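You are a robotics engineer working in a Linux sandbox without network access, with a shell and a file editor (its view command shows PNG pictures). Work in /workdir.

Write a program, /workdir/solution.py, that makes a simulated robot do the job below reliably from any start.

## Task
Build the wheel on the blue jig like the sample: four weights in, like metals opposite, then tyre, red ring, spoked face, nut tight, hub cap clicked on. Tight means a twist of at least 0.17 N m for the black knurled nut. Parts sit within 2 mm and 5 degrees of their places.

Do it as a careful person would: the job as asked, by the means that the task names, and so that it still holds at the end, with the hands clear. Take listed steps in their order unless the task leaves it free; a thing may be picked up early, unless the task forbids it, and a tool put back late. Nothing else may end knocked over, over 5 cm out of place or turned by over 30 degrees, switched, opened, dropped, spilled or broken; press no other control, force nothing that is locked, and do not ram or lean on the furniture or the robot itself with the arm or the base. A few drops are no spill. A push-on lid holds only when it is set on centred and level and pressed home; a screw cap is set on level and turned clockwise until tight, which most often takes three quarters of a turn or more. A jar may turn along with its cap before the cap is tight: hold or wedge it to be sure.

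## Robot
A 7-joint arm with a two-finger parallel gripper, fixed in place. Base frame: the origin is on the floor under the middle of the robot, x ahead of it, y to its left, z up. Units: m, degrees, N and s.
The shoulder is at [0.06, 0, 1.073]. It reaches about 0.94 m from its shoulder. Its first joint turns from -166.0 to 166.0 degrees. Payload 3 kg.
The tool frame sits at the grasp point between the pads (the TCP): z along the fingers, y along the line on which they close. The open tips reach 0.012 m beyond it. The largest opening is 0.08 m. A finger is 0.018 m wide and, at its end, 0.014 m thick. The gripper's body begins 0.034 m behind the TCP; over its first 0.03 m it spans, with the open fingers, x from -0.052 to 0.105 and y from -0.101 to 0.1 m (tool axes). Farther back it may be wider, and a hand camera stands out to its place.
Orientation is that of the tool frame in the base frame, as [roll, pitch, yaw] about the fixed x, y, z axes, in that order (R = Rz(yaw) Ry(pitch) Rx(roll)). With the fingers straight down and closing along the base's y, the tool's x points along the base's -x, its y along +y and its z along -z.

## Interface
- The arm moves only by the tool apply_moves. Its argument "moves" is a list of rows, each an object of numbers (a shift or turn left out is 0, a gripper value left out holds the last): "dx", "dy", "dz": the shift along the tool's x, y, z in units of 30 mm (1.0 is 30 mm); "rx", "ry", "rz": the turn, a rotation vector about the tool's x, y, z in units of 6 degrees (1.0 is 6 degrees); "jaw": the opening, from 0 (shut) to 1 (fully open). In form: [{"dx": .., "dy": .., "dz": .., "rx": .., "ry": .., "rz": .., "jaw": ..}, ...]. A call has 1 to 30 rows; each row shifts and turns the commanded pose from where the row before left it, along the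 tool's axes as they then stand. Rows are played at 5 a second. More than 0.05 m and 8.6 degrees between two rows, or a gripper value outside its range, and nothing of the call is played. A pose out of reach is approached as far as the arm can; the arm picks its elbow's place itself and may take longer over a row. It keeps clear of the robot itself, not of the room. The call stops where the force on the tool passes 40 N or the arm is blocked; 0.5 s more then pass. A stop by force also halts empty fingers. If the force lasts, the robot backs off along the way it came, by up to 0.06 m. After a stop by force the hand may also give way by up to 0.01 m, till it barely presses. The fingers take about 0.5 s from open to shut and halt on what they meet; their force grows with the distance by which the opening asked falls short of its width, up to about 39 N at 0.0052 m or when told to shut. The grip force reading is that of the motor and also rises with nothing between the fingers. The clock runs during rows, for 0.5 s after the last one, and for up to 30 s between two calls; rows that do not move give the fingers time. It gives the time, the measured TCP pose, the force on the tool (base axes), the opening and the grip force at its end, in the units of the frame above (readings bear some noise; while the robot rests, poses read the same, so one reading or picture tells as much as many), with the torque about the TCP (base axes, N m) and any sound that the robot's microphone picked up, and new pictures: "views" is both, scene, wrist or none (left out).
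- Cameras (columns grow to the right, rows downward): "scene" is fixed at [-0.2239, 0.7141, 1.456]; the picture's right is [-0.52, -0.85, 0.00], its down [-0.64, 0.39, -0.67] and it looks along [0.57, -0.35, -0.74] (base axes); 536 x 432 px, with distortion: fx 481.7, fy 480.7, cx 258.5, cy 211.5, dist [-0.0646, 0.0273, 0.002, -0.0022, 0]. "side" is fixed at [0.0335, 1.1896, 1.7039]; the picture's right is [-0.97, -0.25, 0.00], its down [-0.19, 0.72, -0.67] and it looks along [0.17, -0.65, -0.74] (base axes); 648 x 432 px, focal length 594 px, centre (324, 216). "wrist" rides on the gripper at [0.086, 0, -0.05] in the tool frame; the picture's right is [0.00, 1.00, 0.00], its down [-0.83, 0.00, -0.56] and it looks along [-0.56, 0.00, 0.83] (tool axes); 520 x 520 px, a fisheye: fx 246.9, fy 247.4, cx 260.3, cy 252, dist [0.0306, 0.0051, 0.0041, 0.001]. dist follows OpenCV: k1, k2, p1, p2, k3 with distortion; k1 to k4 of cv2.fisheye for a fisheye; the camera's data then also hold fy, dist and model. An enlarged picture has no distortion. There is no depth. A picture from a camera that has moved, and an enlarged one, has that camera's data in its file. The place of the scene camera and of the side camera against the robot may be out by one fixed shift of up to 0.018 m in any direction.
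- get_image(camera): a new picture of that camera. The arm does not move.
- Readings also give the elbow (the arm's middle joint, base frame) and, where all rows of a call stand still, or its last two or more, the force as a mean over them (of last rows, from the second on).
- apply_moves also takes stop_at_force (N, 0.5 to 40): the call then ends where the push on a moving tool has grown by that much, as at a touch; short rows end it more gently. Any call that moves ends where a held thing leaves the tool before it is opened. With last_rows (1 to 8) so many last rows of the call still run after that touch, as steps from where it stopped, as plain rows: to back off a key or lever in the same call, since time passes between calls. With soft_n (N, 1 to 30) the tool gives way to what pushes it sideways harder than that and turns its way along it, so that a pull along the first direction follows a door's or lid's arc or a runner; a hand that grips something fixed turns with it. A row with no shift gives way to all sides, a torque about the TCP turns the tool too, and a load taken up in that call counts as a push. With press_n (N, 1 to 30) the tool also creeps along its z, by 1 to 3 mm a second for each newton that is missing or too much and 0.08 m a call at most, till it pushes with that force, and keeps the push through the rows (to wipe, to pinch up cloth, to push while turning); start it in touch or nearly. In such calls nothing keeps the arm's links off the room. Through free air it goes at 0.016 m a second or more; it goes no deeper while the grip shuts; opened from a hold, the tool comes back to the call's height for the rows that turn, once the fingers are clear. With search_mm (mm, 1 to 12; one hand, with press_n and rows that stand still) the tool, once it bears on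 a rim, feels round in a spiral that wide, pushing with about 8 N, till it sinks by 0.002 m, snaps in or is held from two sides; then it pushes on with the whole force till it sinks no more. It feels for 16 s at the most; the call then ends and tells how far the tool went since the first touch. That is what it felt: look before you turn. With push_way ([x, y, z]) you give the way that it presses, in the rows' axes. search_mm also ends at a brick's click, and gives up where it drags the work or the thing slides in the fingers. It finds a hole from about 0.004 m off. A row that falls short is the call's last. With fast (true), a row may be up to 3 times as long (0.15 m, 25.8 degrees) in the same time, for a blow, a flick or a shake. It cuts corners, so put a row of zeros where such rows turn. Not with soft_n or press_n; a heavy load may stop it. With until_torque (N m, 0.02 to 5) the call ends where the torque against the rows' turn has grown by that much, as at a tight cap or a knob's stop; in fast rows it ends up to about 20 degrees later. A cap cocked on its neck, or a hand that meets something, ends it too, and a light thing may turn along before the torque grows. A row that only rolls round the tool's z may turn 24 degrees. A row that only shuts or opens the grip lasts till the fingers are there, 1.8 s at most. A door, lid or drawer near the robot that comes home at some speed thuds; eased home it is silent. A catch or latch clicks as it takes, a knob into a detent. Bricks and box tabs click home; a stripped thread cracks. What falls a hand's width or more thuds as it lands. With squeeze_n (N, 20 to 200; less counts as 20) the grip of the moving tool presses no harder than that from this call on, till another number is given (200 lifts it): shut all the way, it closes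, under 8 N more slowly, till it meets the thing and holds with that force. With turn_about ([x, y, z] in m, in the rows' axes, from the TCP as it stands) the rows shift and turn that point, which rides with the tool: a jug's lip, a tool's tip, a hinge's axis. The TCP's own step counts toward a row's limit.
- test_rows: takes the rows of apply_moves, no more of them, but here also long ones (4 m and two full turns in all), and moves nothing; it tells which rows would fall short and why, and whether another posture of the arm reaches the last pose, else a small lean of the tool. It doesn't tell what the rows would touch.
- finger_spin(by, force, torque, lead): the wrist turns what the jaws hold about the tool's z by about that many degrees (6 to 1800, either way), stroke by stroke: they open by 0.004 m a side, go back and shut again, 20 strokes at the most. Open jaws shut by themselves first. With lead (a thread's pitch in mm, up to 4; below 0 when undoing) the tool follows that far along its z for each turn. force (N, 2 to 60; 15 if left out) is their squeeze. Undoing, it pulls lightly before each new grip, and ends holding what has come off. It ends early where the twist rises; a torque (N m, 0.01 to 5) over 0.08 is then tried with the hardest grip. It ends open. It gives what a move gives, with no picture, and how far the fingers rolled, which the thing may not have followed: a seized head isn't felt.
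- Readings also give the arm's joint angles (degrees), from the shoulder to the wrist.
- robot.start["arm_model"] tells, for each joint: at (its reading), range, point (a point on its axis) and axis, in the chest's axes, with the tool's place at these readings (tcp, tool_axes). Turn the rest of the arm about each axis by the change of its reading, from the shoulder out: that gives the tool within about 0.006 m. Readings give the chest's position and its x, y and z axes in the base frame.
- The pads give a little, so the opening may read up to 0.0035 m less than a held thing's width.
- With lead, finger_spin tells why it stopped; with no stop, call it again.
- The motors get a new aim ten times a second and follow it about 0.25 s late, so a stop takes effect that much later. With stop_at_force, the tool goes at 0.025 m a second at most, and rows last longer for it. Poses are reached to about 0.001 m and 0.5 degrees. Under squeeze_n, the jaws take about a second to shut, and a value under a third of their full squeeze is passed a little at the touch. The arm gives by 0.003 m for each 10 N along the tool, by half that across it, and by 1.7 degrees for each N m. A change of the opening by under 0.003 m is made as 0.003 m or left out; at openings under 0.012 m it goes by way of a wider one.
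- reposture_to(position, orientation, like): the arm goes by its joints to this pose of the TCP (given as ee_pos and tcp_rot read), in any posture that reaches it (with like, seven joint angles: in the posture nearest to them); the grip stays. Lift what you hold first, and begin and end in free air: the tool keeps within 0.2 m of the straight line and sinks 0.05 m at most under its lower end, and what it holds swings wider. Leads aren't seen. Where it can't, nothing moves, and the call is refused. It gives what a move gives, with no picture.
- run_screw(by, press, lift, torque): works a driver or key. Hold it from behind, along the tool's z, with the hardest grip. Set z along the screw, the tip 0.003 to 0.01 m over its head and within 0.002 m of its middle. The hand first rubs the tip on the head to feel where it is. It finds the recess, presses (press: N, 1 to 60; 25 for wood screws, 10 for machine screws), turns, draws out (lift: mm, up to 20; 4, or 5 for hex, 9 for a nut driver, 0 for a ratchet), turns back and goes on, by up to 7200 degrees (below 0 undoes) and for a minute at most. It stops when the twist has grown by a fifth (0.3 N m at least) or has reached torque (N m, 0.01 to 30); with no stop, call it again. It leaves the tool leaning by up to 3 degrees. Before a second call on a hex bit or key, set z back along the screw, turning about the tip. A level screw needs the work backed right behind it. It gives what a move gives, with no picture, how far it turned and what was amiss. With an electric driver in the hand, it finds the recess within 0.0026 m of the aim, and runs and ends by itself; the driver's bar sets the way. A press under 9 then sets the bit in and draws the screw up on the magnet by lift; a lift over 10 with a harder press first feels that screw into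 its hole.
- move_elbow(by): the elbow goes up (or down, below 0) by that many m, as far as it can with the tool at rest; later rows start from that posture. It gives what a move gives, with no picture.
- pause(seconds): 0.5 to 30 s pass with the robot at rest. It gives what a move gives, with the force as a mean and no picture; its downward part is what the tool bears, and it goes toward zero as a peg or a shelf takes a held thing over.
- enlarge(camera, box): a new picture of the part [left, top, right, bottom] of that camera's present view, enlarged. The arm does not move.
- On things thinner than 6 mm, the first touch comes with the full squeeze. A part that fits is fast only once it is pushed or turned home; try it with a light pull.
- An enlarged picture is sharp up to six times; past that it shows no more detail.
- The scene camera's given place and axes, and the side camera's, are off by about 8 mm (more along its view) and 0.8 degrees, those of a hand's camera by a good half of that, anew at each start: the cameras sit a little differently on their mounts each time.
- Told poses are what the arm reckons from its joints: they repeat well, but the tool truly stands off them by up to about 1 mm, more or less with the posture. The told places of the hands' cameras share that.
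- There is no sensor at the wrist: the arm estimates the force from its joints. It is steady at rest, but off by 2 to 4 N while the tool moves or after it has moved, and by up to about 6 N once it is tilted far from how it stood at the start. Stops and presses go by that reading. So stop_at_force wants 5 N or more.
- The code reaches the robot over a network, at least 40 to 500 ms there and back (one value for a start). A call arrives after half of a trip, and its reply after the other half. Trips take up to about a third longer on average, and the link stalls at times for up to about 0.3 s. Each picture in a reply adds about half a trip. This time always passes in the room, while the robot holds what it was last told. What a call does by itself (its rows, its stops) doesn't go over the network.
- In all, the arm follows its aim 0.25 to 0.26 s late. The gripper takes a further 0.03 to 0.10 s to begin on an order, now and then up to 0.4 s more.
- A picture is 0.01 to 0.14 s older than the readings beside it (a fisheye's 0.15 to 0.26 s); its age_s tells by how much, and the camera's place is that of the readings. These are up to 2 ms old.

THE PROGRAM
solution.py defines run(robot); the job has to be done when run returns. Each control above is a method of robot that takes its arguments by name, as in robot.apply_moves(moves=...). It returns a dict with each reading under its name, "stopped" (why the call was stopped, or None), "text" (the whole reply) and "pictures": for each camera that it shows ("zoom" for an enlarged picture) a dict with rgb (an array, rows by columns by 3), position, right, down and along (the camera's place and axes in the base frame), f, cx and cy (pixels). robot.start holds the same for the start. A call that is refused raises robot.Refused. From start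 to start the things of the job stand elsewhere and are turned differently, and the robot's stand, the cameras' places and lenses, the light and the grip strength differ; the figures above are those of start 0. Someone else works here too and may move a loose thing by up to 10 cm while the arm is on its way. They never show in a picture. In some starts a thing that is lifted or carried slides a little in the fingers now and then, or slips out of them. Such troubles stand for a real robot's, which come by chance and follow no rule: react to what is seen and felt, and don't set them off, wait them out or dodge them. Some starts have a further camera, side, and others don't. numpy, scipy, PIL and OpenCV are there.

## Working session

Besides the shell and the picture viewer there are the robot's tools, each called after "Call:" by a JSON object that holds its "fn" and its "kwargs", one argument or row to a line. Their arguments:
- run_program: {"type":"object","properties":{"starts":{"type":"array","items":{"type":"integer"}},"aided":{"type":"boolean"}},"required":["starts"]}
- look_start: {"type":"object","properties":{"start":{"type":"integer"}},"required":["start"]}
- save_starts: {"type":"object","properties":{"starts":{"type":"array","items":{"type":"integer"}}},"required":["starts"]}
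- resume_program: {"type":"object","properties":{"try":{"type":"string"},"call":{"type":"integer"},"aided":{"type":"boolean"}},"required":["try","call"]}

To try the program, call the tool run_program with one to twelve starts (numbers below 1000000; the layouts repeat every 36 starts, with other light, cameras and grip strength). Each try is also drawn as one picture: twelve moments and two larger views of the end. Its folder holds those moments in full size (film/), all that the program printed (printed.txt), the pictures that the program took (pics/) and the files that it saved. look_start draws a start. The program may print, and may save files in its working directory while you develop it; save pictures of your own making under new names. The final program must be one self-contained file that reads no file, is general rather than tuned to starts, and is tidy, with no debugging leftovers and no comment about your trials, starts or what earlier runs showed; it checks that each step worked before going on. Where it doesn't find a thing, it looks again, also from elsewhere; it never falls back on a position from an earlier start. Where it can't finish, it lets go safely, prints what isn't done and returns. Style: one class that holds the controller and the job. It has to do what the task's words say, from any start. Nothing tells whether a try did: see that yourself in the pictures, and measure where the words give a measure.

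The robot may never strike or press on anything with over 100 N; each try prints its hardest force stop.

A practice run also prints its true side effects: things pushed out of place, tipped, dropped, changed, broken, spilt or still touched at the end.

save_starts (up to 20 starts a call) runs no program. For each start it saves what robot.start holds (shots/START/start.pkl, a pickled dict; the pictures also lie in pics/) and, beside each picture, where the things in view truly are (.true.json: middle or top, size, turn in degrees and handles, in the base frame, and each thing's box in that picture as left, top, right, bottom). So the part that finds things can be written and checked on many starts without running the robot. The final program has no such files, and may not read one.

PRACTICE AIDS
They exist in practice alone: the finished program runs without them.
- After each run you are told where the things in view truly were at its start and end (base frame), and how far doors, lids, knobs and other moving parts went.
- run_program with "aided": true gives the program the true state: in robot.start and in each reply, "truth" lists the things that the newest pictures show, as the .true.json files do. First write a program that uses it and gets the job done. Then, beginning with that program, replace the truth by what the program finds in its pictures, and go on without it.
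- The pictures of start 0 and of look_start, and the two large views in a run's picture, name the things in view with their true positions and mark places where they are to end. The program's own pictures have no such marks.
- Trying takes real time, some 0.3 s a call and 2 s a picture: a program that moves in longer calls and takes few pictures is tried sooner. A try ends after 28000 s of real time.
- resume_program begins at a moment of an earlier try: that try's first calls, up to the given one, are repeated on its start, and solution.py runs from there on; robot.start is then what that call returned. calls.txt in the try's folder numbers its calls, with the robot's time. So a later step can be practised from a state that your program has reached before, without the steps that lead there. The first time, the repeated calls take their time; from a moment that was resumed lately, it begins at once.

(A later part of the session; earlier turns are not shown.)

Call:
{"fn": "run_program", "kwargs": {
  "starts": [7030,7049]
}}

```text
start 7030: the program ran to its end; ended at 182 s after 123 calls; force stops 1, the hardest at 40 N; side effects: none; picture: runs/082_start7030/film.png
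truly, at the start (base frame, m): brass wheel weight middle [0.276, 0.592, 0.763], turned 124.0 degrees; brass wheel weight middle [0.374, 0.592, 0.763], turned 101.0 degrees; steel wheel weight middle [0.203, 0.511, 0.763], turned 126.0 degrees; steel wheel weight middle [0.264, 0.445, 0.763], turned -81.0 degrees; knobbly crawler tyre middle [0.375, 0.511, 0.768], turned 2.0 degrees; red bead ring middle [0.268, 0.523, 0.754], turned 65.0 degrees; spoked wheel face middle [0.144, 0.508, 0.754], turned -114.0 degrees; black knurled nut middle [0.197, 0.595, 0.757], turned -16.0 degrees; yellow hub cap middle [0.564, 0.486, 0.755], turned -53.0 degrees
truly, at the end (base frame, m): brass wheel weight middle [0.276, 0.592, 0.763], turned 124.0 degrees; brass wheel weight middle [0.374, 0.592, 0.763], turned 101.0 degrees; steel wheel weight middle [0.203, 0.511, 0.763], turned 126.0 degrees; steel wheel weight middle [0.264, 0.445, 0.763], turned -81.0 degrees; knobbly crawler tyre middle [0.375, 0.511, 0.768], turned 2.0 degrees; red bead ring middle [0.27, 0.527, 0.754], turned 71.0 degrees; spoked wheel face middle [0.125, 0.524, 0.754], turned -114.0 degrees; black knurled nut middle [0.197, 0.595, 0.757], turned -16.0 degrees; yellow hub cap middle [0.564, 0.486, 0.755], turned -53.0 degrees; fresh cell middle [0.141, 0.75, 0.759], turned 0.0 degrees; fresh cell middle [0.16, 0.75, 0.759], turned 0.0 degrees; cell tray middle [0.17, 0.75, 0.759], turned 0.0 degrees; fresh cell middle [0.179, 0.75, 0.759], turned 0.0 degrees; fresh cell middle [0.198, 0.75, 0.759], turned 0.0 degrees; wooden weight block middle [0.357, 0.658, 0.756], turned 0.0 degrees; grey rim barrel middle [0.495, 0.62, 0.799], turned 0.0 degrees
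truly, parts that move: brake knob turns from -120 (shut) to 120 (open) degrees: -0 at the start, -0 to -0 on the way, -0 at the end; steering rate knob turns from -120 (shut) to 120 (open) degrees: -0 at the start, -0 to -0 on the way, -0 at the end; top amber parts case right latch turns from 0 (shut) to 90 (open) degrees: -0 at the start, -0 to -0 on the way, -0 at the end; middle amber parts case right latch turns from 0 (shut) to 90 (open) degrees: -0 at the start, -0 to -0 on the way, -0 at the end; parts scale tare button slides from 0 (shut) to 2 (open) mm: -0 at the start, -0 to -0 on the way, -0 at the end
    None [ 0.4 -0.2  2.2] tips 45.0 lean 0
    None [-1.   1.1  1.1] tips 30.3 lean 0
    None [1.4 0.  2.3] tips 5.3 lean 0
    None [1.8 1.3 2.5] tips 1.7 lean 0
    None [-0.5 -0.3  0.1] tips 31.1 lean 0
ring new moved [  5.  -18.4   0. ]
    None [0.  0.6 1.7] tips 44.0 lean 0
    None [-0.2 -0.2  2. ] tips 30.2 lean 0
    None [0.6 0.5 1.1] tips 1.2 lean 0
    stopped in row 5: the force on the tool passed its limit at 40 N (the readings are from after the stop); the commanded pose is now the measured one [ 0.3 -0.4  1.6] tips -0.4 lean 0
    None [1.1 0.9 0.5] tips 29.4 lean 0
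ring old moved [0.  1.7 0. ]
    None [ 0.7 -0.2  2.2] tips 43.4 lean 0
    None [ 0.3 -0.2  1.5] tips 30.2 lean 0
    None [-0.4 -1.   2.4] tips 4.4 lean 0
    None [-0.4 -1.1  2.5] tips 1.6 lean 0
    None [-0.4 -0.8  1.5] tips 30.9 lean 0
ring new moved [-2.8 20.3  0. ]
    None [0.5 0.3 1.6] tips 43.9 lean 0
    None [ 0.3 -0.4  2.3] tips 31.1 lean 0
    stopped in row 1: the force on the tool changed by as much as was asked; the commanded pose now lies on the row's line, as far along as the tool got [-0.1  0.7  1.8] tips 8.5 lean 0
    None [ 3.9 -1.1 12.4] tips 8.3 lean 0
    None [1.7 0.1 1. ] tips 35.0 lean 0
face new moved [-19.   16.7   0. ]

start 7049: the program ran to its end; ended at 179 s after 124 calls; force stops 2, the hardest at 40 N; side effects: none; picture: runs/082_start7049/film.png
truly, at the start (base frame, m): brass wheel weight middle [0.565, 0.26, 0.763], turned -171.0 degrees; brass wheel weight middle [0.618, 0.32, 0.763], turned 58.0 degrees; steel wheel weight middle [0.557, 0.125, 0.763], turned -132.0 degrees; steel wheel weight middle [0.642, 0.265, 0.763], turned 95.0 degrees; knobbly crawler tyre middle [0.608, 0.051, 0.768], turned -14.0 degrees; red bead ring middle [0.606, 0.214, 0.754], turned -56.0 degrees; spoked wheel face middle [0.498, 0.291, 0.754], turned 179.0 degrees; black knurled nut middle [0.686, 0.175, 0.757], turned 34.0 degrees; yellow hub cap middle [0.538, 0.177, 0.755], turned 28.0 degrees; brake knob middle [0.454, 0.629, 0.909], turned to -0.0 degrees (shut -120.0, open 120.0); steering rate knob middle [0.449, 0.651, 0.919], turned to -0.0 degrees (shut -120.0, open 120.0); throttle rate knob middle [0.467, 0.655, 0.919], turned to -0.0 degrees (shut -120.0, open 120.0); steering trim knob middle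 [0.443, 0.673, 0.929], turned to -0.0 degrees (shut -120.0, open 120.0); throttle trim knob middle [0.462, 0.677, 0.929], turned to -0.0 degrees (shut -120.0, open 120.0); transmitter middle [0.45, 0.689, 0.846], turned -76.0 degrees; steering wheel middle [0.475, 0.722, 0.902], turned to -0.0 degrees (shut 0.0, open 35.0)
truly, at the end (base frame, m): brass wheel weight middle [0.565, 0.26, 0.763], turned -171.0 degrees; brass wheel weight middle [0.618, 0.32, 0.763], turned 58.0 degrees; steel wheel weight middle [0.557, 0.125, 0.763], turned -132.0 degrees; steel wheel weight middle [0.642, 0.265, 0.763], turned 95.0 degrees; knobbly crawler tyre middle [0.608, 0.051, 0.768], turned -14.0 degrees; red bead ring middle [0.614, 0.198, 0.754], turned -61.0 degrees; spoked wheel face middle [0.52, 0.287, 0.754], turned 179.0 degrees; black knurled nut middle [0.686, 0.175, 0.757], turned 34.0 degrees; yellow hub cap middle [0.538, 0.177, 0.755], turned 28.0 degrees; fresh cell middle [0.644, 0.417, 0.759], turned -45.0 degrees; fresh cell middle [0.63, 0.43, 0.759], turned -45.0 degrees; fresh cell middle [0.657, 0.403, 0.759], turned -45.0 degrees; cell tray middle [0.651, 0.41, 0.759], turned -45.0 degrees; fresh cell middle [0.671, 0.39, 0.759], turned -45.0 degrees; wooden weight block middle [0.718, 0.213, 0.756], turned -45.0 degrees; steel parts dish middle [0.824, 0.286, 0.771], turned -45.0 degrees
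truly, parts that move: brake knob turns from -120 (shut) to 120 (open) degrees: -0 at the start, -0 to -0 on the way, -0 at the end; steering rate knob turns from -120 (shut) to 120 (open) degrees: -0 at the start, -0 to -0 on the way, -0 at the end; throttle rate knob turns from -120 (shut) to 120 (open) degrees: -0 at the start, -0 to -0 on the way, -0 at the end; steering trim knob turns from -120 (shut) to 120 (open) degrees: -0 at the start, -0 to -0 on the way, -0 at the end; throttle trim knob turns from -120 (shut) to 120 (open) degrees: -0 at the start, -0 to -0 on the way, -0 at the end; steering wheel turns from 0 (shut) to 35 (open) degrees: -0 at the start, -0 to -0 on the way, -0 at the end; top amber parts case right latch turns from 0 (shut) to 90 (open) degrees: -0 at the start, -0 to -0 on the way, -0 at the end; middle amber parts case right latch turns from 0 (shut) to 90 (open) degrees: -0 at the start, -0 to -0 on the way, -0 at the end
    None [ 1.4 -1.4 -0.6] tips 45.7 lean 0
    None [ 0.1  0.1 -0.8] tips 29.8 lean 0
    None [ 0.4 -0.7  0.2] tips 4.9 lean 0
    None [ 0.6  0.1 -1. ] tips 1.7 lean 0
    None [ 0.5 -0.7 -1.5] tips 32.2 lean 0
ring new moved [  6.9 -16.4   0. ]
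    None [ 0.5 -0.8 -0.6] tips 43.8 lean 0
    None [ 0.1 -0.5 -0.7] tips 30.1 lean 0
    None [-0.5 -1.3 -0.9] tips 2.2 lean 0
    None [2.1 4.6 4.5] tips 0.0 lean 0
    None [ 0.6 -0.8 -2.9] tips 28.4 lean 0
ring old moved [ -8.7 -18.    0. ]
    None [-0.8 -0.9 -1.9] tips 44.7 lean 0
    None [ 0.7 -1.  -1.2] tips 29.2 lean 0
    None [ 0.4  0.  -0.2] tips 5.5 lean 0
    None [-0.1 -2.4 -0.9] tips 2.1 lean 0
    None [ 1.8 -1.3 -2. ] tips 32.1 lean 0
ring new moved [ 8.9 17.5  0. ]
    None [ 1.  -2.1 -1.2] tips 44.3 lean 0
    None [ 0.  -1.6 -0.5] tips 30.6 lean 0
    stopped in row 1: the force on the tool passed its limit at 40 N (the readings are from after the stop); the commanded pose is now the measured one [ 0.5 -0.4  1.6] tips 9.1 lean 0
    stopped in row 14: the force on the tool passed its limit at 40 N (the readings are from after the stop); the commanded pose is now the measured one [-0.6 -0.6 -1.1] tips 9.0 lean 0
    None [ 0.5 -0.4 -1.2] tips 38.6 lean 0
face new moved [21.9 -3.8  0. ]
```

```bash
cd /workdir && cp final_v3.py solution.py; for d in runs/082_*; do echo $d; cat $d/printed.txt; done
```

```text
runs/082_start7030
    None [ 0.4 -0.2  2.2] tips 45.0 lean 0
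    None [-1.   1.1  1.1] tips 30.3 lean 0
    None [1.4 0.  2.3] tips 5.3 lean 0
    None [1.8 1.3 2.5] tips 1.7 lean 0
    None [-0.5 -0.3  0.1] tips 31.1 lean 0
ring new moved [  5.  -18.4   0. ]
    None [0.  0.6 1.7] tips 44.0 lean 0
    None [-0.2 -0.2  2. ] tips 30.2 lean 0
    None [0.6 0.5 1.1] tips 1.2 lean 0
    stopped in row 5: the force on the tool passed its limit at 40 N (the readings are from after the stop); the commanded pose is now the measured one [ 0.3 -0.4  1.6] tips -0.4 lean 0
    None [1.1 0.9 0.5] tips 29.4 lean 0
ring old moved [0.  1.7 0. ]
    None [ 0.7 -0.2  2.2] tips 43.4 lean 0
    None [ 0.3 -0.2  1.5] tips 30.2 lean 0
    None [-0.4 -1.   2.4] tips 4.4 lean 0
    None [-0.4 -1.1  2.5] tips 1.6 lean 0
    None [-0.4 -0.8  1.5] tips 30.9 lean 0
ring new moved [-2.8 20.3  0. ]
    None [0.5 0.3 1.6] tips 43.9 lean 0
    None [ 0.3 -0.4  2.3] tips 31.1 lean 0
    stopped in row 1: the force on the tool changed by as much as was asked; the commanded pose now lies on the row's line, as far along as the tool got [-0.1  0.7  1.8] tips 8.5 lean 0
    None [ 3.9 -1.1 12.4] tips 8.3 lean 0
    None [1.7 0.1 1. ] tips 35.0 lean 0
face new moved [-19.   16.7   0. ]
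runs/082_start7049
    None [ 1.4 -1.4 -0.6] tips 45.7 lean 0
    None [ 0.1  0.1 -0.8] tips 29.8 lean 0
    None [ 0.4 -0.7  0.2] tips 4.9 lean 0
    None [ 0.6  0.1 -1. ] tips 1.7 lean 0
    None [ 0.5 -0.7 -1.5] tips 32.2 lean 0
ring new moved [  6.9 -16.4   0. ]
    None [ 0.5 -0.8 -0.6] tips 43.8 lean 0
    None [ 0.1 -0.5 -0.7] tips 30.1 lean 0
    None [-0.5 -1.3 -0.9] tips 2.2 lean 0
    None [2.1 4.6 4.5] tips 0.0 lean 0
    None [ 0.6 -0.8 -2.9] tips 28.4 lean 0
ring old moved [ -8.7 -18.    0. ]
    None [-0.8 -0.9 -1.9] tips 44.7 lean 0
    None [ 0.7 -1.  -1.2] tips 29.2 lean 0
    None [ 0.4  0.  -0.2] tips 5.5 lean 0
    None [-0.1 -2.4 -0.9] tips 2.1 lean 0
    None [ 1.8 -1.3 -2. ] tips 32.1 lean 0
ring new moved [ 8.9 17.5  0. ]
    None [ 1.  -2.1 -1.2] tips 44.3 lean 0
    None [ 0.  -1.6 -0.5] tips 30.6 lean 0
    stopped in row 1: the force on the tool passed its limit at 40 N (the readings are from after the stop); the commanded pose is now the measured one [ 0.5 -0.4  1.6] tips 9.1 lean 0
    stopped in row 14: the force on the tool passed its limit at 40 N (the readings are from after the stop); the commanded pose is now the measured one [-0.6 -0.6 -1.1] tips 9.0 lean 0
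    None [ 0.5 -0.4 -1.2] tips 38.6 lean 0
face new moved [21.9 -3.8  0. ]
```

```bash
cd /workdir && cp final_v4.py solution.py && diff final_v3.py solution.py; awk 'length>120' solution.py | wc -l; tail -5 solution.py; grep -n "open(\|truth\|pickle\|np.load\|imwrite\|\.save(" solution.py
```

```text
1380c1380,1381
<                 self.feel_to(lifted(tool, -6 * MM), 5)
---
>                 # Tips that sink into a part's hole draw it by its wall, and stay off the bench.
>                 self.feel_to(lifted(tool, max(BENCH + 5 * MM - place[2], -6 * MM)), 5)
0
        print("Not done: " + ", ".join(left) if left else "The wheel is built.")


def run(robot):
    WheelBuilder(robot).build()
```

Call:
{"fn": "run_program", "kwargs": {
  "starts": [8028,8031,8034,8037,8040,8043,8046,8049,8052,8055,8058,8061]
}}

```text
start 8028: the program ran to its end; ended at 577 s after 323 calls; force stops 0; side effects: none; picture: runs/083_start8028/film.png
truly, at the start (base frame, m): brass wheel weight middle [0.173, 0.458, 0.763], turned -21.0 degrees; brass wheel weight middle [0.138, 0.459, 0.763], turned -23.0 degrees; steel wheel weight middle [0.09, 0.588, 0.763], turned 64.0 degrees; steel wheel weight middle [0.076, 0.662, 0.763], turned -133.0 degrees; knobbly crawler tyre middle [0.269, 0.558, 0.768], turned 152.0 degrees; red bead ring middle [0.124, 0.526, 0.754], turned 13.0 degrees; spoked wheel face middle [0.149, 0.605, 0.754], turned 4.0 degrees; black knurled nut middle [0.396, 0.509, 0.757], turned 124.0 degrees; yellow hub cap middle [0.43, 0.441, 0.755], turned -138.0 degrees
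truly, at the end (base frame, m): brass wheel weight middle [0.411, 0.62, 0.794], turned -26.0 degrees; brass wheel weight middle [0.379, 0.62, 0.794], turned -48.0 degrees; steel wheel weight middle [0.395, 0.636, 0.794], turned -53.0 degrees; steel wheel weight middle [0.395, 0.605, 0.794], turned 105.0 degrees; knobbly crawler tyre middle [0.396, 0.62, 0.794], turned 145.0 degrees; red bead ring middle [0.395, 0.62, 0.812], turned -9.0 degrees; spoked wheel face middle [0.396, 0.62, 0.816], turned -15.0 degrees; black knurled nut middle [0.395, 0.62, 0.827], turned 123.0 degrees; yellow hub cap middle [0.395, 0.62, 0.836], turned -131.0 degrees; grey rim barrel middle [0.395, 0.62, 0.799], turned 0.0 degrees; wooden weight block middle [0.257, 0.658, 0.756], turned 0.0 degrees; sample sign middle [0.56, 0.575, 0.763], turned 0.0 degrees; finished sample wheel middle [0.56, 0.67, 0.788], turned 0.0 degrees; steel parts dish middle [0.28, 0.785, 0.771], turned 0.0 degrees; parts scale tare button middle [0.555, 0.784, 0.769], slid to -0.0 (shut 0.0, open 0.002); parts scale middle [0.5, 0.87, 0.759], turned 0.0 degrees
truly, parts that move: steering trim knob turns from -120 (shut) to 120 (open) degrees: -0 at the start, -0 to -0 on the way, -0 at the end; brake knob turns from -120 (shut) to 120 (open) degrees: -0 at the start, -0 to -0 on the way, -0 at the end; top amber parts case right latch turns from 0 (shut) to 90 (open) degrees: -0 at the start, -0 to -0 on the way, -0 at the end; middle amber parts case right latch turns from 0 (shut) to 90 (open) degrees: -0 at the start, -0 to -0 on the way, -0 at the end; parts scale tare button slides from 0 (shut) to 2 (open) mm: -0 at the start, -0 to -0 on the way, -0 at the end
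The wheel is built.

start 8031: the program ran to its end; ended at 408 s after 304 calls; force stops 0; side effects: none; picture: runs/083_start8031/film.png
truly, at the start (base frame, m): brass wheel weight middle [0.213, 0.805, 0.763], turned 95.0 degrees; brass wheel weight middle [0.174, 0.676, 0.763], turned 172.0 degrees; steel wheel weight middle [0.312, 0.485, 0.763], turned 60.0 degrees; steel wheel weight middle [0.146, 0.583, 0.763], turned 63.0 degrees; knobbly crawler tyre middle [0.325, 0.584, 0.768], turned -4.0 degrees; red bead ring middle [0.218, 0.549, 0.754], turned 19.0 degrees; spoked wheel face middle [0.076, 0.602, 0.754], turned 109.0 degrees; black knurled nut middle [0.233, 0.624, 0.757], turned 157.0 degrees; yellow hub cap middle [0.61, 0.543, 0.755], turned 55.0 degrees; wooden weight block middle [0.307, 0.708, 0.756], turned 0.0 degrees; grey rim barrel middle [0.445, 0.67, 0.799], turned 0.0 degrees
truly, at the end (base frame, m): brass wheel weight middle [0.46, 0.67, 0.794], turned 49.0 degrees; brass wheel weight middle [0.429, 0.67, 0.794], turned 155.0 degrees; steel wheel weight middle [0.445, 0.687, 0.794], turned -33.0 degrees; steel wheel weight middle [0.445, 0.655, 0.794], turned -50.0 degrees; knobbly crawler tyre middle [0.444, 0.67, 0.794], turned -10.0 degrees; red bead ring middle [0.444, 0.67, 0.812], turned 2.0 degrees; spoked wheel face middle [0.444, 0.67, 0.816], turned 79.0 degrees; black knurled nut middle [0.445, 0.67, 0.827], turned 37.0 degrees; yellow hub cap middle [0.445, 0.67, 0.836], turned 70.0 degrees; grey rim barrel middle [0.445, 0.67, 0.799], turned 1.0 degrees; wooden weight block middle [0.307, 0.708, 0.756], turned 0.0 degrees; sample sign middle [0.61, 0.625, 0.763], turned 0.0 degrees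; finished sample wheel middle [0.61, 0.72, 0.788], turned 0.0 degrees; steel parts dish middle [0.33, 0.835, 0.771], turned 0.0 degrees; parts scale tare button middle [0.605, 0.834, 0.769], slid to -0.0 (shut 0.0, open 0.002); parts scale middle [0.55, 0.92, 0.759], turned 0.0 degrees
truly, parts that move: brake knob turns from -120 (shut) to 120 (open) degrees: -0 at the start, -0 to -0 on the way, -0 at the end; parts scale tare button slides from 0 (shut) to 2 (open) mm: -0 at the start, -0 to -0 on the way, -0 at the end
The wheel is built.

start 8034: the program ran to its end; ended at 759 s after 509 calls; force stops 0; side effects: none; picture: runs/083_start8034/film.png
truly, at the start (base frame, m): brass wheel weight middle [0.043, 0.732, 0.763], turned 5.0 degrees; brass wheel weight middle [0.201, 0.483, 0.763], turned -30.0 degrees; steel wheel weight middle [0.227, 0.681, 0.756], turned -176.0 degrees; steel wheel weight middle [0.259, 0.489, 0.763], turned 69.0 degrees; knobbly crawler tyre middle [0.274, 0.568, 0.768], turned 2.0 degrees; red bead ring middle [0.083, 0.65, 0.754], turned -140.0 degrees; spoked wheel face middle [0.173, 0.558, 0.754], turned -16.0 degrees; black knurled nut middle [0.168, 0.803, 0.757], turned 101.0 degrees; yellow hub cap middle [0.511, 0.552, 0.755], turned -109.0 degrees
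truly, at the end (base frame, m): brass wheel weight middle [0.379, 0.67, 0.794], turned 176.0 degrees; brass wheel weight middle [0.411, 0.67, 0.794], turned -28.0 degrees; steel wheel weight middle [0.395, 0.654, 0.794], turned 85.0 degrees; steel wheel weight middle [0.395, 0.685, 0.794], turned 10.0 degrees; knobbly crawler tyre middle [0.395, 0.669, 0.794], turned 0.0 degrees; red bead ring middle [0.396, 0.669, 0.812], turned -162.0 degrees; spoked wheel face middle [0.395, 0.67, 0.816], turned -31.0 degrees; black knurled nut middle [0.395, 0.67, 0.827], turned -6.0 degrees; yellow hub cap middle [0.395, 0.67, 0.836], turned 16.0 degrees; grey rim barrel middle [0.395, 0.67, 0.799], turned 0.0 degrees; wooden weight block middle [0.25, 0.722, 0.756], turned -3.0 degrees; sample sign middle [0.56, 0.625, 0.763], turned 0.0 degrees; finished sample wheel middle [0.56, 0.72, 0.788], turned 0.0 degrees; steel parts dish middle [0.28, 0.835, 0.771], turned 0.0 degrees; parts scale tare button middle [0.555, 0.834, 0.769], slid to -0.0 (shut 0.0, open 0.002); parts scale middle [0.5, 0.92, 0.759], turned 0.0 degrees
truly, parts that move: brake knob turns from -120 (shut) to 120 (open) degrees: -0 at the start, -0 to -0 on the way, -0 at the end; top amber parts case right latch turns from 0 (shut) to 90 (open) degrees: -0 at the start, -0 to -0 on the way, -0 at the end; parts scale tare button slides from 0 (shut) to 2 (open) mm: -0 at the start, -0 to -0 on the way, -0 at the end; steering wheel turns from 0 (shut) to 35 (open) degrees: -0 at the start, -0 to -0 on the way, -0 at the end
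Trying again: the brass weight slipped out of the fingers
Trying again: the steel weight slipped out of the fingers
Trying again: the steel weight slipped out of the fingers
Trying again: the steel weight slipped out of the fingers
Trying again: the arm didn't get where it was sent
Trying again: the tyre is no longer where it was
Trying again: the hub cap is no longer where it was
The wheel is built.

start 8037: the program ran to its end; ended at 445 s after 322 calls; force stops 0; side effects: none; picture: runs/083_start8037/film.png
truly, at the start (base frame, m): brass wheel weight middle [0.288, 0.684, 0.763], turned 67.0 degrees; brass wheel weight middle [0.14, 0.593, 0.763], turned -170.0 degrees; steel wheel weight middle [0.199, 0.542, 0.763], turned 127.0 degrees; steel wheel weight middle [0.264, 0.655, 0.763], turned 100.0 degrees; knobbly crawler tyre middle [0.281, 0.568, 0.768], turned -2.0 degrees; red bead ring middle [0.014, 0.59, 0.754], turned -39.0 degrees; spoked wheel face middle [0.135, 0.669, 0.754], turned 22.0 degrees; black knurled nut middle [0.485, 0.616, 0.757], turned 148.0 degrees; yellow hub cap middle [0.368, 0.502, 0.755], turned 4.0 degrees
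truly, at the end (base frame, m): brass wheel weight middle [0.412, 0.671, 0.794], turned 19.0 degrees; brass wheel weight middle [0.379, 0.67, 0.794], turned 163.0 degrees; steel wheel weight middle [0.396, 0.654, 0.794], turned 23.0 degrees; steel wheel weight middle [0.395, 0.686, 0.794], turned -2.0 degrees; knobbly crawler tyre middle [0.395, 0.67, 0.794], turned -5.0 degrees; red bead ring middle [0.395, 0.67, 0.812], turned -74.0 degrees; spoked wheel face middle [0.396, 0.67, 0.816], turned 0.0 degrees; black knurled nut middle [0.395, 0.67, 0.827], turned 89.0 degrees; yellow hub cap middle [0.395, 0.67, 0.836], turned 9.0 degrees; grey rim barrel middle [0.395, 0.67, 0.799], turned 1.0 degrees; wooden weight block middle [0.257, 0.708, 0.756], turned 0.0 degrees; sample sign middle [0.56, 0.625, 0.763], turned 0.0 degrees; finished sample wheel middle [0.56, 0.72, 0.788], turned 0.0 degrees; steel parts dish middle [0.28, 0.835, 0.771], turned 0.0 degrees; parts scale tare button middle [0.555, 0.834, 0.769], slid to -0.0 (shut 0.0, open 0.002); parts scale middle [0.5, 0.92, 0.759], turned 0.0 degrees
truly, parts that move: top amber parts case right latch turns from 0 (shut) to 90 (open) degrees: -0 at the start, -0 to -0 on the way, -0 at the end; parts scale tare button slides from 0 (shut) to 2 (open) mm: -0 at the start, -0 to -0 on the way, -0 at the end
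The wheel is built.

start 8040: the program ran to its end; ended at 441 s after 308 calls; force stops 0; side effects: none; picture: runs/083_start8040/film.png
truly, at the start (base frame, m): brass wheel weight middle [0.262, 0.41, 0.763], turned 54.0 degrees; brass wheel weight middle [0.135, 0.408, 0.763], turned -114.0 degrees; steel wheel weight middle [0.274, 0.608, 0.767], turned 0.0 degrees; steel wheel weight middle [0.208, 0.639, 0.763], turned -12.0 degrees; knobbly crawler tyre middle [0.285, 0.509, 0.768], turned 16.0 degrees; red bead ring middle [0.12, 0.599, 0.754], turned -59.0 degrees; spoked wheel face middle [0.068, 0.468, 0.754], turned 18.0 degrees; black knurled nut middle [0.492, 0.465, 0.757], turned -114.0 degrees; yellow hub cap middle [0.483, 0.595, 0.755], turned 5.0 degrees; sample sign middle [0.56, 0.525, 0.763], turned 0.0 degrees
truly, at the end (base frame, m): brass wheel weight middle [0.411, 0.57, 0.794], turned 51.0 degrees; brass wheel weight middle [0.379, 0.571, 0.794], turned -135.0 degrees; steel wheel weight middle [0.395, 0.587, 0.794], turned -133.0 degrees; steel wheel weight middle [0.394, 0.554, 0.794], turned -13.0 degrees; knobbly crawler tyre middle [0.394, 0.57, 0.794], turned 7.0 degrees; red bead ring middle [0.394, 0.571, 0.812], turned -92.0 degrees; spoked wheel face middle [0.394, 0.57, 0.816], turned -11.0 degrees; black knurled nut middle [0.395, 0.57, 0.827], turned 146.0 degrees; yellow hub cap middle [0.395, 0.57, 0.836], turned 130.0 degrees; grey rim barrel middle [0.395, 0.57, 0.799], turned 0.0 degrees; wooden weight block middle [0.257, 0.608, 0.756], turned 0.0 degrees; sample sign middle [0.56, 0.525, 0.763], turned 0.0 degrees; finished sample wheel middle [0.56, 0.62, 0.788], turned 0.0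 degrees; steel parts dish middle [0.28, 0.735, 0.771], turned 0.0 degrees; parts scale tare button middle [0.555, 0.734, 0.769], slid to -0.0 (shut 0.0, open 0.002); parts scale middle [0.5, 0.82, 0.759], turned 0.0 degrees
truly, parts that move: top amber parts case right latch turns from 0 (shut) to 90 (open) degrees: -0 at the start, -0 to -0 on the way, -0 at the end; middle amber parts case right latch turns from 0 (shut) to 90 (open) degrees: -0 at the start, -0 to -0 on the way, -0 at the end; parts scale tare button slides from 0 (shut) to 2 (open) mm: -0 at the start, -0 to -0 on the way, -0 at the end
The wheel is built.

start 8043: the program ran to its end; ended at 463 s after 339 calls; force stops 0; side effects: none; picture: runs/083_start8043/film.png
truly, at the start (base frame, m): brass wheel weight middle [0.146, 0.585, 0.763], turned 89.0 degrees; brass wheel weight middle [0.138, 0.677, 0.763], turned -11.0 degrees; steel wheel weight middle [0.266, 0.507, 0.763], turned 3.0 degrees; steel wheel weight middle [0.309, 0.503, 0.763], turned 68.0 degrees; knobbly crawler tyre middle [0.303, 0.608, 0.768], turned 179.0 degrees; red bead ring middle [0.096, 0.532, 0.754], turned -96.0 degrees; spoked wheel face middle [0.213, 0.658, 0.754], turned 0.0 degrees; black knurled nut middle [0.22, 0.53, 0.757], turned 21.0 degrees; yellow hub cap middle [0.528, 0.587, 0.755], turned 25.0 degrees
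truly, at the end (base frame, m): brass wheel weight middle [0.461, 0.67, 0.794], turned 67.0 degrees; brass wheel weight middle [0.429, 0.67, 0.794], turned -39.0 degrees; steel wheel weight middle [0.445, 0.654, 0.794], turned -156.0 degrees; steel wheel weight middle [0.445, 0.686, 0.794], turned -18.0 degrees; knobbly crawler tyre middle [0.445, 0.67, 0.794], turned 170.0 degrees; red bead ring middle [0.445, 0.67, 0.812], turned -124.0 degrees; spoked wheel face middle [0.445, 0.67, 0.816], turned -17.0 degrees; black knurled nut middle [0.445, 0.67, 0.827], turned -65.0 degrees; yellow hub cap middle [0.445, 0.67, 0.836], turned 32.0 degrees; grey rim barrel middle [0.445, 0.67, 0.799], turned 0.0 degrees; wooden weight block middle [0.307, 0.708, 0.756], turned 0.0 degrees; sample sign middle [0.61, 0.625, 0.763], turned 0.0 degrees; finished sample wheel middle [0.61, 0.72, 0.788], turned 0.0 degrees; steel parts dish middle [0.33, 0.835, 0.771], turned 0.0 degrees; parts scale tare button middle [0.605, 0.834, 0.769], slid to -0.0 (shut 0.0, open 0.002); parts scale middle [0.55, 0.92, 0.759], turned 0.0 degrees
truly, parts that move: brake knob turns from -120 (shut) to 120 (open) degrees: -0 at the start, -0 to -0 on the way, -0 at the end; throttle rate knob turns from -120 (shut) to 120 (open) degrees: -0 at the start, -0 to -0 on the way, -0 at the end; parts scale tare button slides from 0 (shut) to 2 (open) mm: -0 at the start, -0 to -0 on the way, -0 at the end
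Trying again: the steel weight slipped out of the fingers
Trying again: the red ring slipped out of the fingers
Trying again: the red ring slipped out of the fingers
The wheel is built.

start 8046: the program ran to its end; ended at 561 s after 323 calls; force stops 0; side effects: none; picture: runs/083_start8046/film.png
truly, at the start (base frame, m): brass wheel weight middle [0.301, 0.6, 0.763], turned -98.0 degrees; brass wheel weight middle [0.23, 0.584, 0.763], turned -145.0 degrees; steel wheel weight middle [0.283, 0.688, 0.763], turned 117.0 degrees; steel wheel weight middle [0.308, 0.658, 0.767], turned 0.0 degrees; knobbly crawler tyre middle [0.286, 0.486, 0.768], turned 35.0 degrees; red bead ring middle [0.008, 0.587, 0.754], turned -65.0 degrees; spoked wheel face middle [0.111, 0.615, 0.754], turned 52.0 degrees; black knurled nut middle [0.123, 0.535, 0.757], turned 113.0 degrees; yellow hub cap middle [0.477, 0.601, 0.755], turned 78.0 degrees; grey rim barrel middle [0.395, 0.62, 0.799], turned 0.0 degrees; sample sign middle [0.56, 0.575, 0.763], turned 0.0 degrees; wooden weight block middle [0.257, 0.658, 0.756], turned 0.0 degrees; finished sample wheel middle [0.56, 0.67, 0.788], turned 0.0 degrees
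truly, at the end (base frame, m): brass wheel weight middle [0.41, 0.62, 0.794], turned -89.0 degrees; brass wheel weight middle [0.378, 0.62, 0.794], turned -160.0 degrees; steel wheel weight middle [0.394, 0.604, 0.794], turned 113.0 degrees; steel wheel weight middle [0.395, 0.636, 0.794], turned -47.0 degrees; knobbly crawler tyre middle [0.394, 0.62, 0.794], turned 31.0 degrees; red bead ring middle [0.395, 0.62, 0.812], turned -98.0 degrees; spoked wheel face middle [0.395, 0.62, 0.816], turned 25.0 degrees; black knurled nut middle [0.395, 0.62, 0.827], turned 26.0 degrees; yellow hub cap middle [0.395, 0.62, 0.836], turned -120.0 degrees; grey rim barrel middle [0.395, 0.62, 0.799], turned 0.0 degrees; wooden weight block middle [0.257, 0.658, 0.756], turned 0.0 degrees; sample sign middle [0.56, 0.575, 0.763], turned 0.0 degrees; finished sample wheel middle [0.56, 0.67, 0.788], turned 0.0 degrees; steel parts dish middle [0.28, 0.785, 0.771], turned 0.0 degrees; parts scale tare button middle [0.555, 0.784, 0.769], slid to -0.0 (shut 0.0, open 0.002); parts scale middle [0.5, 0.87, 0.759], turned 0.0 degrees
truly, parts that move: brake knob turns from -120 (shut) to 120 (open) degrees: -0 at the start, -0 to -0 on the way, -0 at the end; top amber parts case right latch turns from 0 (shut) to 90 (open) degrees: -0 at the start, -0 to -0 on the way, -0 at the end; middle amber parts case right latch turns from 0 (shut) to 90 (open) degrees: -0 at the start, -0 to -0 on the way, -0 at the end; parts scale tare button slides from 0 (shut) to 2 (open) mm: -0 at the start, -0 to -0 on the way, -0 at the end
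Trying again: the hand met something beside the red ring
The wheel is built.

start 8049: the program ran to its end; ended at 785 s after 442 calls; force stops 0; side effects: none; picture: runs/083_start8049/film.png
truly, at the start (base frame, m): brass wheel weight middle [0.207, 0.568, 0.763], turned -10.0 degrees; brass wheel weight middle [0.114, 0.632, 0.763], turned 2.0 degrees; steel wheel weight middle [0.141, 0.732, 0.763], turned 58.0 degrees; steel wheel weight middle [0.183, 0.599, 0.763], turned 50.0 degrees; knobbly crawler tyre middle [0.299, 0.588, 0.768], turned 47.0 degrees; red bead ring middle [0.041, 0.656, 0.754], turned 153.0 degrees; spoked wheel face middle [0.184, 0.678, 0.754], turned -178.0 degrees; black knurled nut middle [0.083, 0.741, 0.757], turned 103.0 degrees; yellow hub cap middle [0.481, 0.717, 0.755], turned 16.0 degrees
truly, at the end (base frame, m): brass wheel weight middle [0.41, 0.72, 0.794], turned -21.0 degrees; brass wheel weight middle [0.379, 0.72, 0.794], turned -21.0 degrees; steel wheel weight middle [0.395, 0.736, 0.794], turned 41.0 degrees; steel wheel weight middle [0.395, 0.705, 0.794], turned -53.0 degrees; knobbly crawler tyre middle [0.394, 0.721, 0.794], turned 44.0 degrees; red bead ring middle [0.395, 0.721, 0.812], turned 155.0 degrees; spoked wheel face middle [0.394, 0.721, 0.816], turned -170.0 degrees; black knurled nut middle [0.395, 0.72, 0.827], turned 26.0 degrees; yellow hub cap middle [0.395, 0.72, 0.836], turned -62.0 degrees; grey rim barrel middle [0.395, 0.72, 0.799], turned 0.0 degrees; wooden weight block middle [0.257, 0.759, 0.756], turned 0.0 degrees; sample sign middle [0.56, 0.675, 0.763], turned 0.0 degrees; finished sample wheel middle [0.56, 0.77, 0.788], turned 0.0 degrees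; steel parts dish middle [0.28, 0.885, 0.771], turned 0.0 degrees; parts scale tare button middle [0.555, 0.884, 0.769], slid to -0.0 (shut 0.0, open 0.002); parts scale middle [0.5, 0.97, 0.759], turned 0.0 degrees
truly, parts that move: brake knob turns from -120 (shut) to 120 (open) degrees: -0 at the start, -0 to -0 on the way, -0 at the end; throttle rate knob turns from -120 (shut) to 120 (open) degrees: -0 at the start, -0 to -0 on the way, -0 at the end; parts scale tare button slides from 0 (shut) to 2 (open) mm: -0 at the start, -0 to -0 on the way, -0 at the end
Trying again: the steel weight slipped out of the fingers
Trying again: the hand met something beside the steel weight
Trying again: the spoked face slipped out of the fingers
Trying again: the hub cap is no longer where it was
The wheel is built.

start 8052: the program ran to its end; ended at 521 s after 352 calls; force stops 0; side effects: none; picture: runs/083_start8052/film.png
truly, at the start (base frame, m): brass wheel weight middle [0.174, 0.577, 0.763], turned 126.0 degrees; brass wheel weight middle [0.18, 0.489, 0.763], turned -146.0 degrees; steel wheel weight middle [0.066, 0.59, 0.763], turned 142.0 degrees; steel wheel weight middle [0.088, 0.669, 0.763], turned -162.0 degrees; knobbly crawler tyre middle [0.269, 0.556, 0.768], turned -94.0 degrees; red bead ring middle [0.115, 0.506, 0.754], turned 158.0 degrees; spoked wheel face middle [0.159, 0.632, 0.754], turned -163.0 degrees; black knurled nut middle [0.116, 0.567, 0.757], turned 80.0 degrees; yellow hub cap middle [0.429, 0.778, 0.755], turned 147.0 degrees; wooden weight block middle [0.257, 0.708, 0.756], turned 0.0 degrees
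truly, at the end (base frame, m): brass wheel weight middle [0.411, 0.67, 0.794], turned 122.0 degrees; brass wheel weight middle [0.379, 0.671, 0.794], turned -164.0 degrees; steel wheel weight middle [0.395, 0.655, 0.794], turned 30.0 degrees; steel wheel weight middle [0.395, 0.686, 0.794], turned 81.0 degrees; knobbly crawler tyre middle [0.394, 0.67, 0.794], turned -98.0 degrees; red bead ring middle [0.395, 0.671, 0.812], turned 137.0 degrees; spoked wheel face middle [0.395, 0.671, 0.816], turned 176.0 degrees; black knurled nut middle [0.395, 0.67, 0.827], turned -8.0 degrees; yellow hub cap middle [0.395, 0.67, 0.836], turned 175.0 degrees; grey rim barrel middle [0.395, 0.67, 0.799], turned 0.0 degrees; wooden weight block middle [0.257, 0.708, 0.756], turned 0.0 degrees; sample sign middle [0.56, 0.625, 0.763], turned 0.0 degrees; finished sample wheel middle [0.56, 0.72, 0.788], turned 0.0 degrees; steel parts dish middle [0.28, 0.835, 0.771], turned 0.0 degrees; parts scale tare button middle [0.555, 0.834, 0.769], slid to -0.0 (shut 0.0, open 0.002); parts scale middle [0.5, 0.92, 0.759], turned 0.0 degrees
truly, parts that move: top amber parts case right latch turns from 0 (shut) to 90 (open) degrees: -0 at the start, -0 to -0 on the way, -0 at the end; parts scale tare button slides from 0 (shut) to 2 (open) mm: -0 at the start, -0 to -0 on the way, -0 at the end
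Trying again: the fingers didn't close on the hub cap
The wheel is built.

start 8055: the program ran to its end; ended at 683 s after 403 calls; force stops 0; side effects: none; picture: runs/083_start8055/film.png
truly, at the start (base frame, m): brass wheel weight middle [0.312, 0.684, 0.763], turned 133.0 degrees; brass wheel weight middle [0.346, 0.623, 0.763], turned -21.0 degrees; steel wheel weight middle [0.381, 0.709, 0.763], turned 151.0 degrees; steel wheel weight middle [0.458, 0.758, 0.767], turned 0.0 degrees; knobbly crawler tyre middle [0.421, 0.629, 0.768], turned 5.0 degrees; red bead ring middle [0.273, 0.574, 0.754], turned -64.0 degrees; spoked wheel face middle [0.288, 0.749, 0.754], turned 60.0 degrees; black knurled nut middle [0.235, 0.68, 0.757], turned -94.0 degrees; yellow hub cap middle [0.374, 0.542, 0.755], turned -100.0 degrees; brake knob middle [-0.074, 0.866, 0.909], turned to -0.0 degrees (shut -120.0, open 120.0); steering rate knob middle [-0.093, 0.878, 0.919], turned to -0.0 degrees (shut -120.0, open 120.0); throttle rate knob middle [-0.083, 0.894, 0.919], turned to -0.0 degrees (shut -120.0, open 120.0); steering trim knob middle [-0.112, 0.889, 0.929], turned to -0.0 degrees (shut -120.0, open 120.0)
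truly, at the end (base frame, m): brass wheel weight middle [0.529, 0.72, 0.794], turned 127.0 degrees; brass wheel weight middle [0.561, 0.721, 0.794], turned -1.0 degrees; steel wheel weight middle [0.546, 0.704, 0.794], turned -156.0 degrees; steel wheel weight middle [0.545, 0.736, 0.794], turned 42.0 degrees; knobbly crawler tyre middle [0.546, 0.72, 0.794], turned 16.0 degrees; red bead ring middle [0.546, 0.72, 0.812], turned -20.0 degrees; spoked wheel face middle [0.546, 0.72, 0.816], turned 117.0 degrees; black knurled nut middle [0.545, 0.72, 0.827], turned -115.0 degrees; yellow hub cap middle [0.545, 0.72, 0.836], turned -46.0 degrees; grey rim barrel middle [0.545, 0.72, 0.799], turned 2.0 degrees; wooden weight block middle [0.407, 0.758, 0.756], turned 0.0 degrees; sample sign middle [0.71, 0.675, 0.763], turned 0.0 degrees; finished sample wheel middle [0.71, 0.77, 0.788], turned 0.0 degrees; steel parts dish middle [0.43, 0.885, 0.771], turned 0.0 degrees; parts scale tare button middle [0.705, 0.884, 0.769], slid to -0.0 (shut 0.0, open 0.002); parts scale middle [0.65, 0.97, 0.759], turned 0.0 degrees
truly, parts that move: brake knob turns from -120 (shut) to 120 (open) degrees: -0 at the start, -0 to -0 on the way, -0 at the end; steering rate knob turns from -120 (shut) to 120 (open) degrees: -0 at the start, -0 to -0 on the way, -0 at the end; throttle rate knob turns from -120 (shut) to 120 (open) degrees: -0 at the start, -0 to -0 on the way, -0 at the end; steering trim knob turns from -120 (shut) to 120 (open) degrees: -0 at the start, -0 to -0 on the way, -0 at the end; throttle trim knob turns from -120 (shut) to 120 (open) degrees: -0 at the start, -0 to -0 on the way, -0 at the end; parts scale tare button slides from 0 (shut) to 2 (open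) mm: -0 at the start, -0 to -0 on the way, -0 at the end
The wheel is built.

start 8058: the program ran to its end; ended at 602 s after 314 calls; force stops 0; side effects: none; picture: runs/083_start8058/film.png
truly, at the start (base frame, m): brass wheel weight middle [0.435, 0.366, 0.763], turned -51.0 degrees; brass wheel weight middle [0.483, 0.223, 0.763], turned -14.0 degrees; steel wheel weight middle [0.512, 0.104, 0.763], turned 15.0 degrees; steel wheel weight middle [0.405, 0.34, 0.763], turned -136.0 degrees; knobbly crawler tyre middle [0.57, 0.192, 0.768], turned -61.0 degrees; red bead ring middle [0.476, 0.318, 0.754], turned -93.0 degrees; spoked wheel face middle [0.527, 0.4, 0.754], turned -42.0 degrees; black knurled nut middle [0.654, 0.108, 0.757], turned 105.0 degrees; yellow hub cap middle [0.401, 0.275, 0.755], turned -149.0 degrees; wooden weight block middle [0.647, 0.284, 0.756], turned -45.0 degrees; grey rim barrel middle [0.718, 0.159, 0.799], turned -45.0 degrees; fresh cell middle [0.6, 0.461, 0.759], turned -45.0 degrees; fresh cell middle [0.587, 0.474, 0.759], turned -45.0 degrees; fresh cell middle [0.573, 0.488, 0.759], turned -45.0 degrees; cell tray middle [0.58, 0.481, 0.759], turned -45.0 degrees; fresh cell middle [0.56, 0.501, 0.759], turned -45.0 degrees
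truly, at the end (base frame, m): brass wheel weight middle [0.707, 0.171, 0.794], turned -92.0 degrees; brass wheel weight middle [0.729, 0.147, 0.794], turned -21.0 degrees; steel wheel weight middle [0.729, 0.17, 0.794], turned -77.0 degrees; steel wheel weight middle [0.707, 0.148, 0.794], turned 108.0 degrees; knobbly crawler tyre middle [0.718, 0.159, 0.794], turned -72.0 degrees; red bead ring middle [0.718, 0.158, 0.812], turned -121.0 degrees; spoked wheel face middle [0.718, 0.159, 0.816], turned -81.0 degrees; black knurled nut middle [0.718, 0.159, 0.827], turned -21.0 degrees; yellow hub cap middle [0.718, 0.159, 0.836], turned -176.0 degrees; grey rim barrel middle [0.718, 0.159, 0.799], turned -46.0 degrees; wooden weight block middle [0.647, 0.284, 0.756], turned -45.0 degrees; sample sign middle [0.803, 0.011, 0.763], turned -45.0 degrees; finished sample wheel middle [0.87, 0.078, 0.788], turned -45.0 degrees; steel parts dish middle [0.753, 0.357, 0.771], turned -45.0 degrees; parts scale tare button middle [0.947, 0.162, 0.769], slid to -0.0 (shut 0.0, open 0.002); parts scale middle [0.969, 0.262, 0.759], turned -45.0 degrees
truly, parts that move: brake knob turns from -120 (shut) to 120 (open) degrees: -0 at the start, -0 to -0 on the way, -0 at the end; top amber parts case right latch turns from 0 (shut) to 90 (open) degrees: -0 at the start, -0 to -0 on the way, -0 at the end; middle amber parts case right latch turns from 0 (shut) to 90 (open) degrees: -0 at the start, -0 to -0 on the way, -0 at the end; parts scale tare button slides from 0 (shut) to 2 (open) mm: -0 at the start, -0 to -0 on the way, -0 at the end
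The wheel is built.

start 8061: the program ran to its end; ended at 665 s after 411 calls; force stops 0; side effects: none; picture: runs/083_start8061/film.png
truly, at the start (base frame, m): brass wheel weight middle [0.324, 0.597, 0.763], turned 53.0 degrees; brass wheel weight middle [0.323, 0.682, 0.763], turned -128.0 degrees; steel wheel weight middle [0.273, 0.664, 0.763], turned -25.0 degrees; steel wheel weight middle [0.429, 0.686, 0.763], turned -45.0 degrees; knobbly crawler tyre middle [0.438, 0.544, 0.768], turned 1.0 degrees; red bead ring middle [0.259, 0.485, 0.754], turned -112.0 degrees; spoked wheel face middle [0.266, 0.609, 0.754], turned 173.0 degrees; black knurled nut middle [0.559, 0.727, 0.757], turned -89.0 degrees; yellow hub cap middle [0.357, 0.519, 0.755], turned -81.0 degrees; fresh cell middle [0.192, 0.75, 0.759], turned 0.0 degrees; transmitter middle [-0.12, 0.805, 0.846], turned -31.0 degrees; fresh cell middle [0.211, 0.75, 0.759], turned 0.0 degrees; cell tray middle [0.22, 0.75, 0.759], turned 0.0 degrees; fresh cell middle [0.229, 0.75, 0.759], turned 0.0 degrees; steering wheel middle [-0.125, 0.846, 0.902], turned to -0.0 degrees (shut 0.0, open 35.0); fresh cell middle [0.248, 0.75, 0.759], turned 0.0 degrees
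truly, at the end (base frame, m): brass wheel weight middle [0.561, 0.62, 0.794], turned 49.0 degrees; brass wheel weight middle [0.528, 0.62, 0.794], turned -135.0 degrees; steel wheel weight middle [0.545, 0.604, 0.794], turned 133.0 degrees; steel wheel weight middle [0.544, 0.636, 0.794], turned -48.0 degrees; knobbly crawler tyre middle [0.544, 0.62, 0.794], turned 0.0 degrees; red bead ring middle [0.544, 0.62, 0.812], turned -126.0 degrees; spoked wheel face middle [0.544, 0.62, 0.816], turned 155.0 degrees; black knurled nut middle [0.545, 0.62, 0.827], turned 160.0 degrees; yellow hub cap middle [0.545, 0.62, 0.836], turned -88.0 degrees; grey rim barrel middle [0.545, 0.62, 0.799], turned 1.0 degrees; wooden weight block middle [0.407, 0.658, 0.756], turned 0.0 degrees; sample sign middle [0.71, 0.575, 0.763], turned 0.0 degrees; finished sample wheel middle [0.71, 0.67, 0.788], turned 0.0 degrees; steel parts dish middle [0.43, 0.785, 0.771], turned 0.0 degrees; parts scale tare button middle [0.705, 0.784, 0.769], slid to -0.0 (shut 0.0, open 0.002); fresh cell middle [0.248, 0.75, 0.759], turned 0.0 degrees
truly, parts that move: steering wheel turns from 0 (shut) to 35 (open) degrees: -0 at the start, -0 to -0 on the way, -0 at the end; brake knob turns from -120 (shut) to 120 (open) degrees: -0 at the start, -0 to -0 on the way, -0 at the end; steering rate knob turns from -120 (shut) to 120 (open) degrees: -0 at the start, -0 to -0 on the way, -0 at the end; top amber parts case right latch turns from 0 (shut) to 90 (open) degrees: -0 at the start, -0 to -0 on the way, -0 at the end; middle amber parts case right latch turns from 0 (shut) to 90 (open) degrees: -0 at the start, -0 to -0 on the way, -0 at the end; parts scale tare button slides from 0 (shut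) to 2 (open) mm: -0 at the start, -0 to -0 on the way, -0 at the end; card flap turns from -15 (shut) to 120 (open) degrees: -0 at the start, -0 to -0 on the way, -0 at the end
Trying again: the steel weight slipped out of the fingers
Trying again: the fingers didn't close on the steel weight
Trying again: the steel weight slipped out of the fingers
Trying again: the steel weight slipped out of the fingers
The wheel is built.
```

View /workdir/runs/083_start8034/film.png

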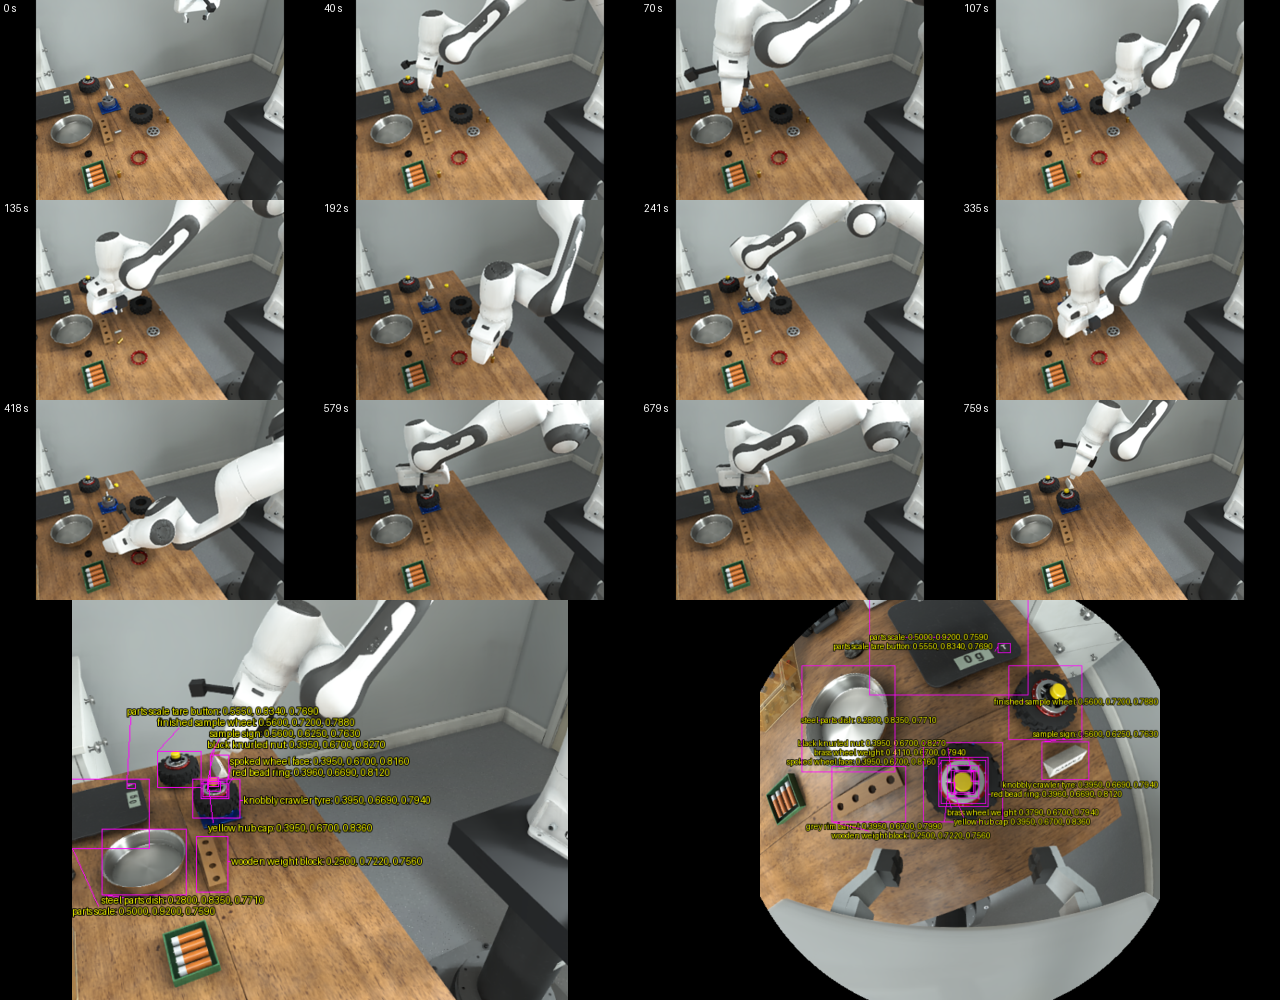

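```bash
cd /workdir && cmp solution.py final_v4.py && cmp solution.py runs/083_start8061/solution.py && echo "delivered file is the tested one"; cat runs/083_*/printed.txt | sed 's/the \(brass\|steel\) weight\|the red ring\|the spoked face\|the tyre\|the hub cap/PART/' | sort | uniq -c
```

```text
delivered file is the tested one
     12 The wheel is built.
      3 Trying again: PART is no longer where it was
     12 Trying again: PART slipped out of the fingers
      1 Trying again: the arm didn't get where it was sent
      2 Trying again: the fingers didn't close on PART
      2 Trying again: the hand met something beside PART
```

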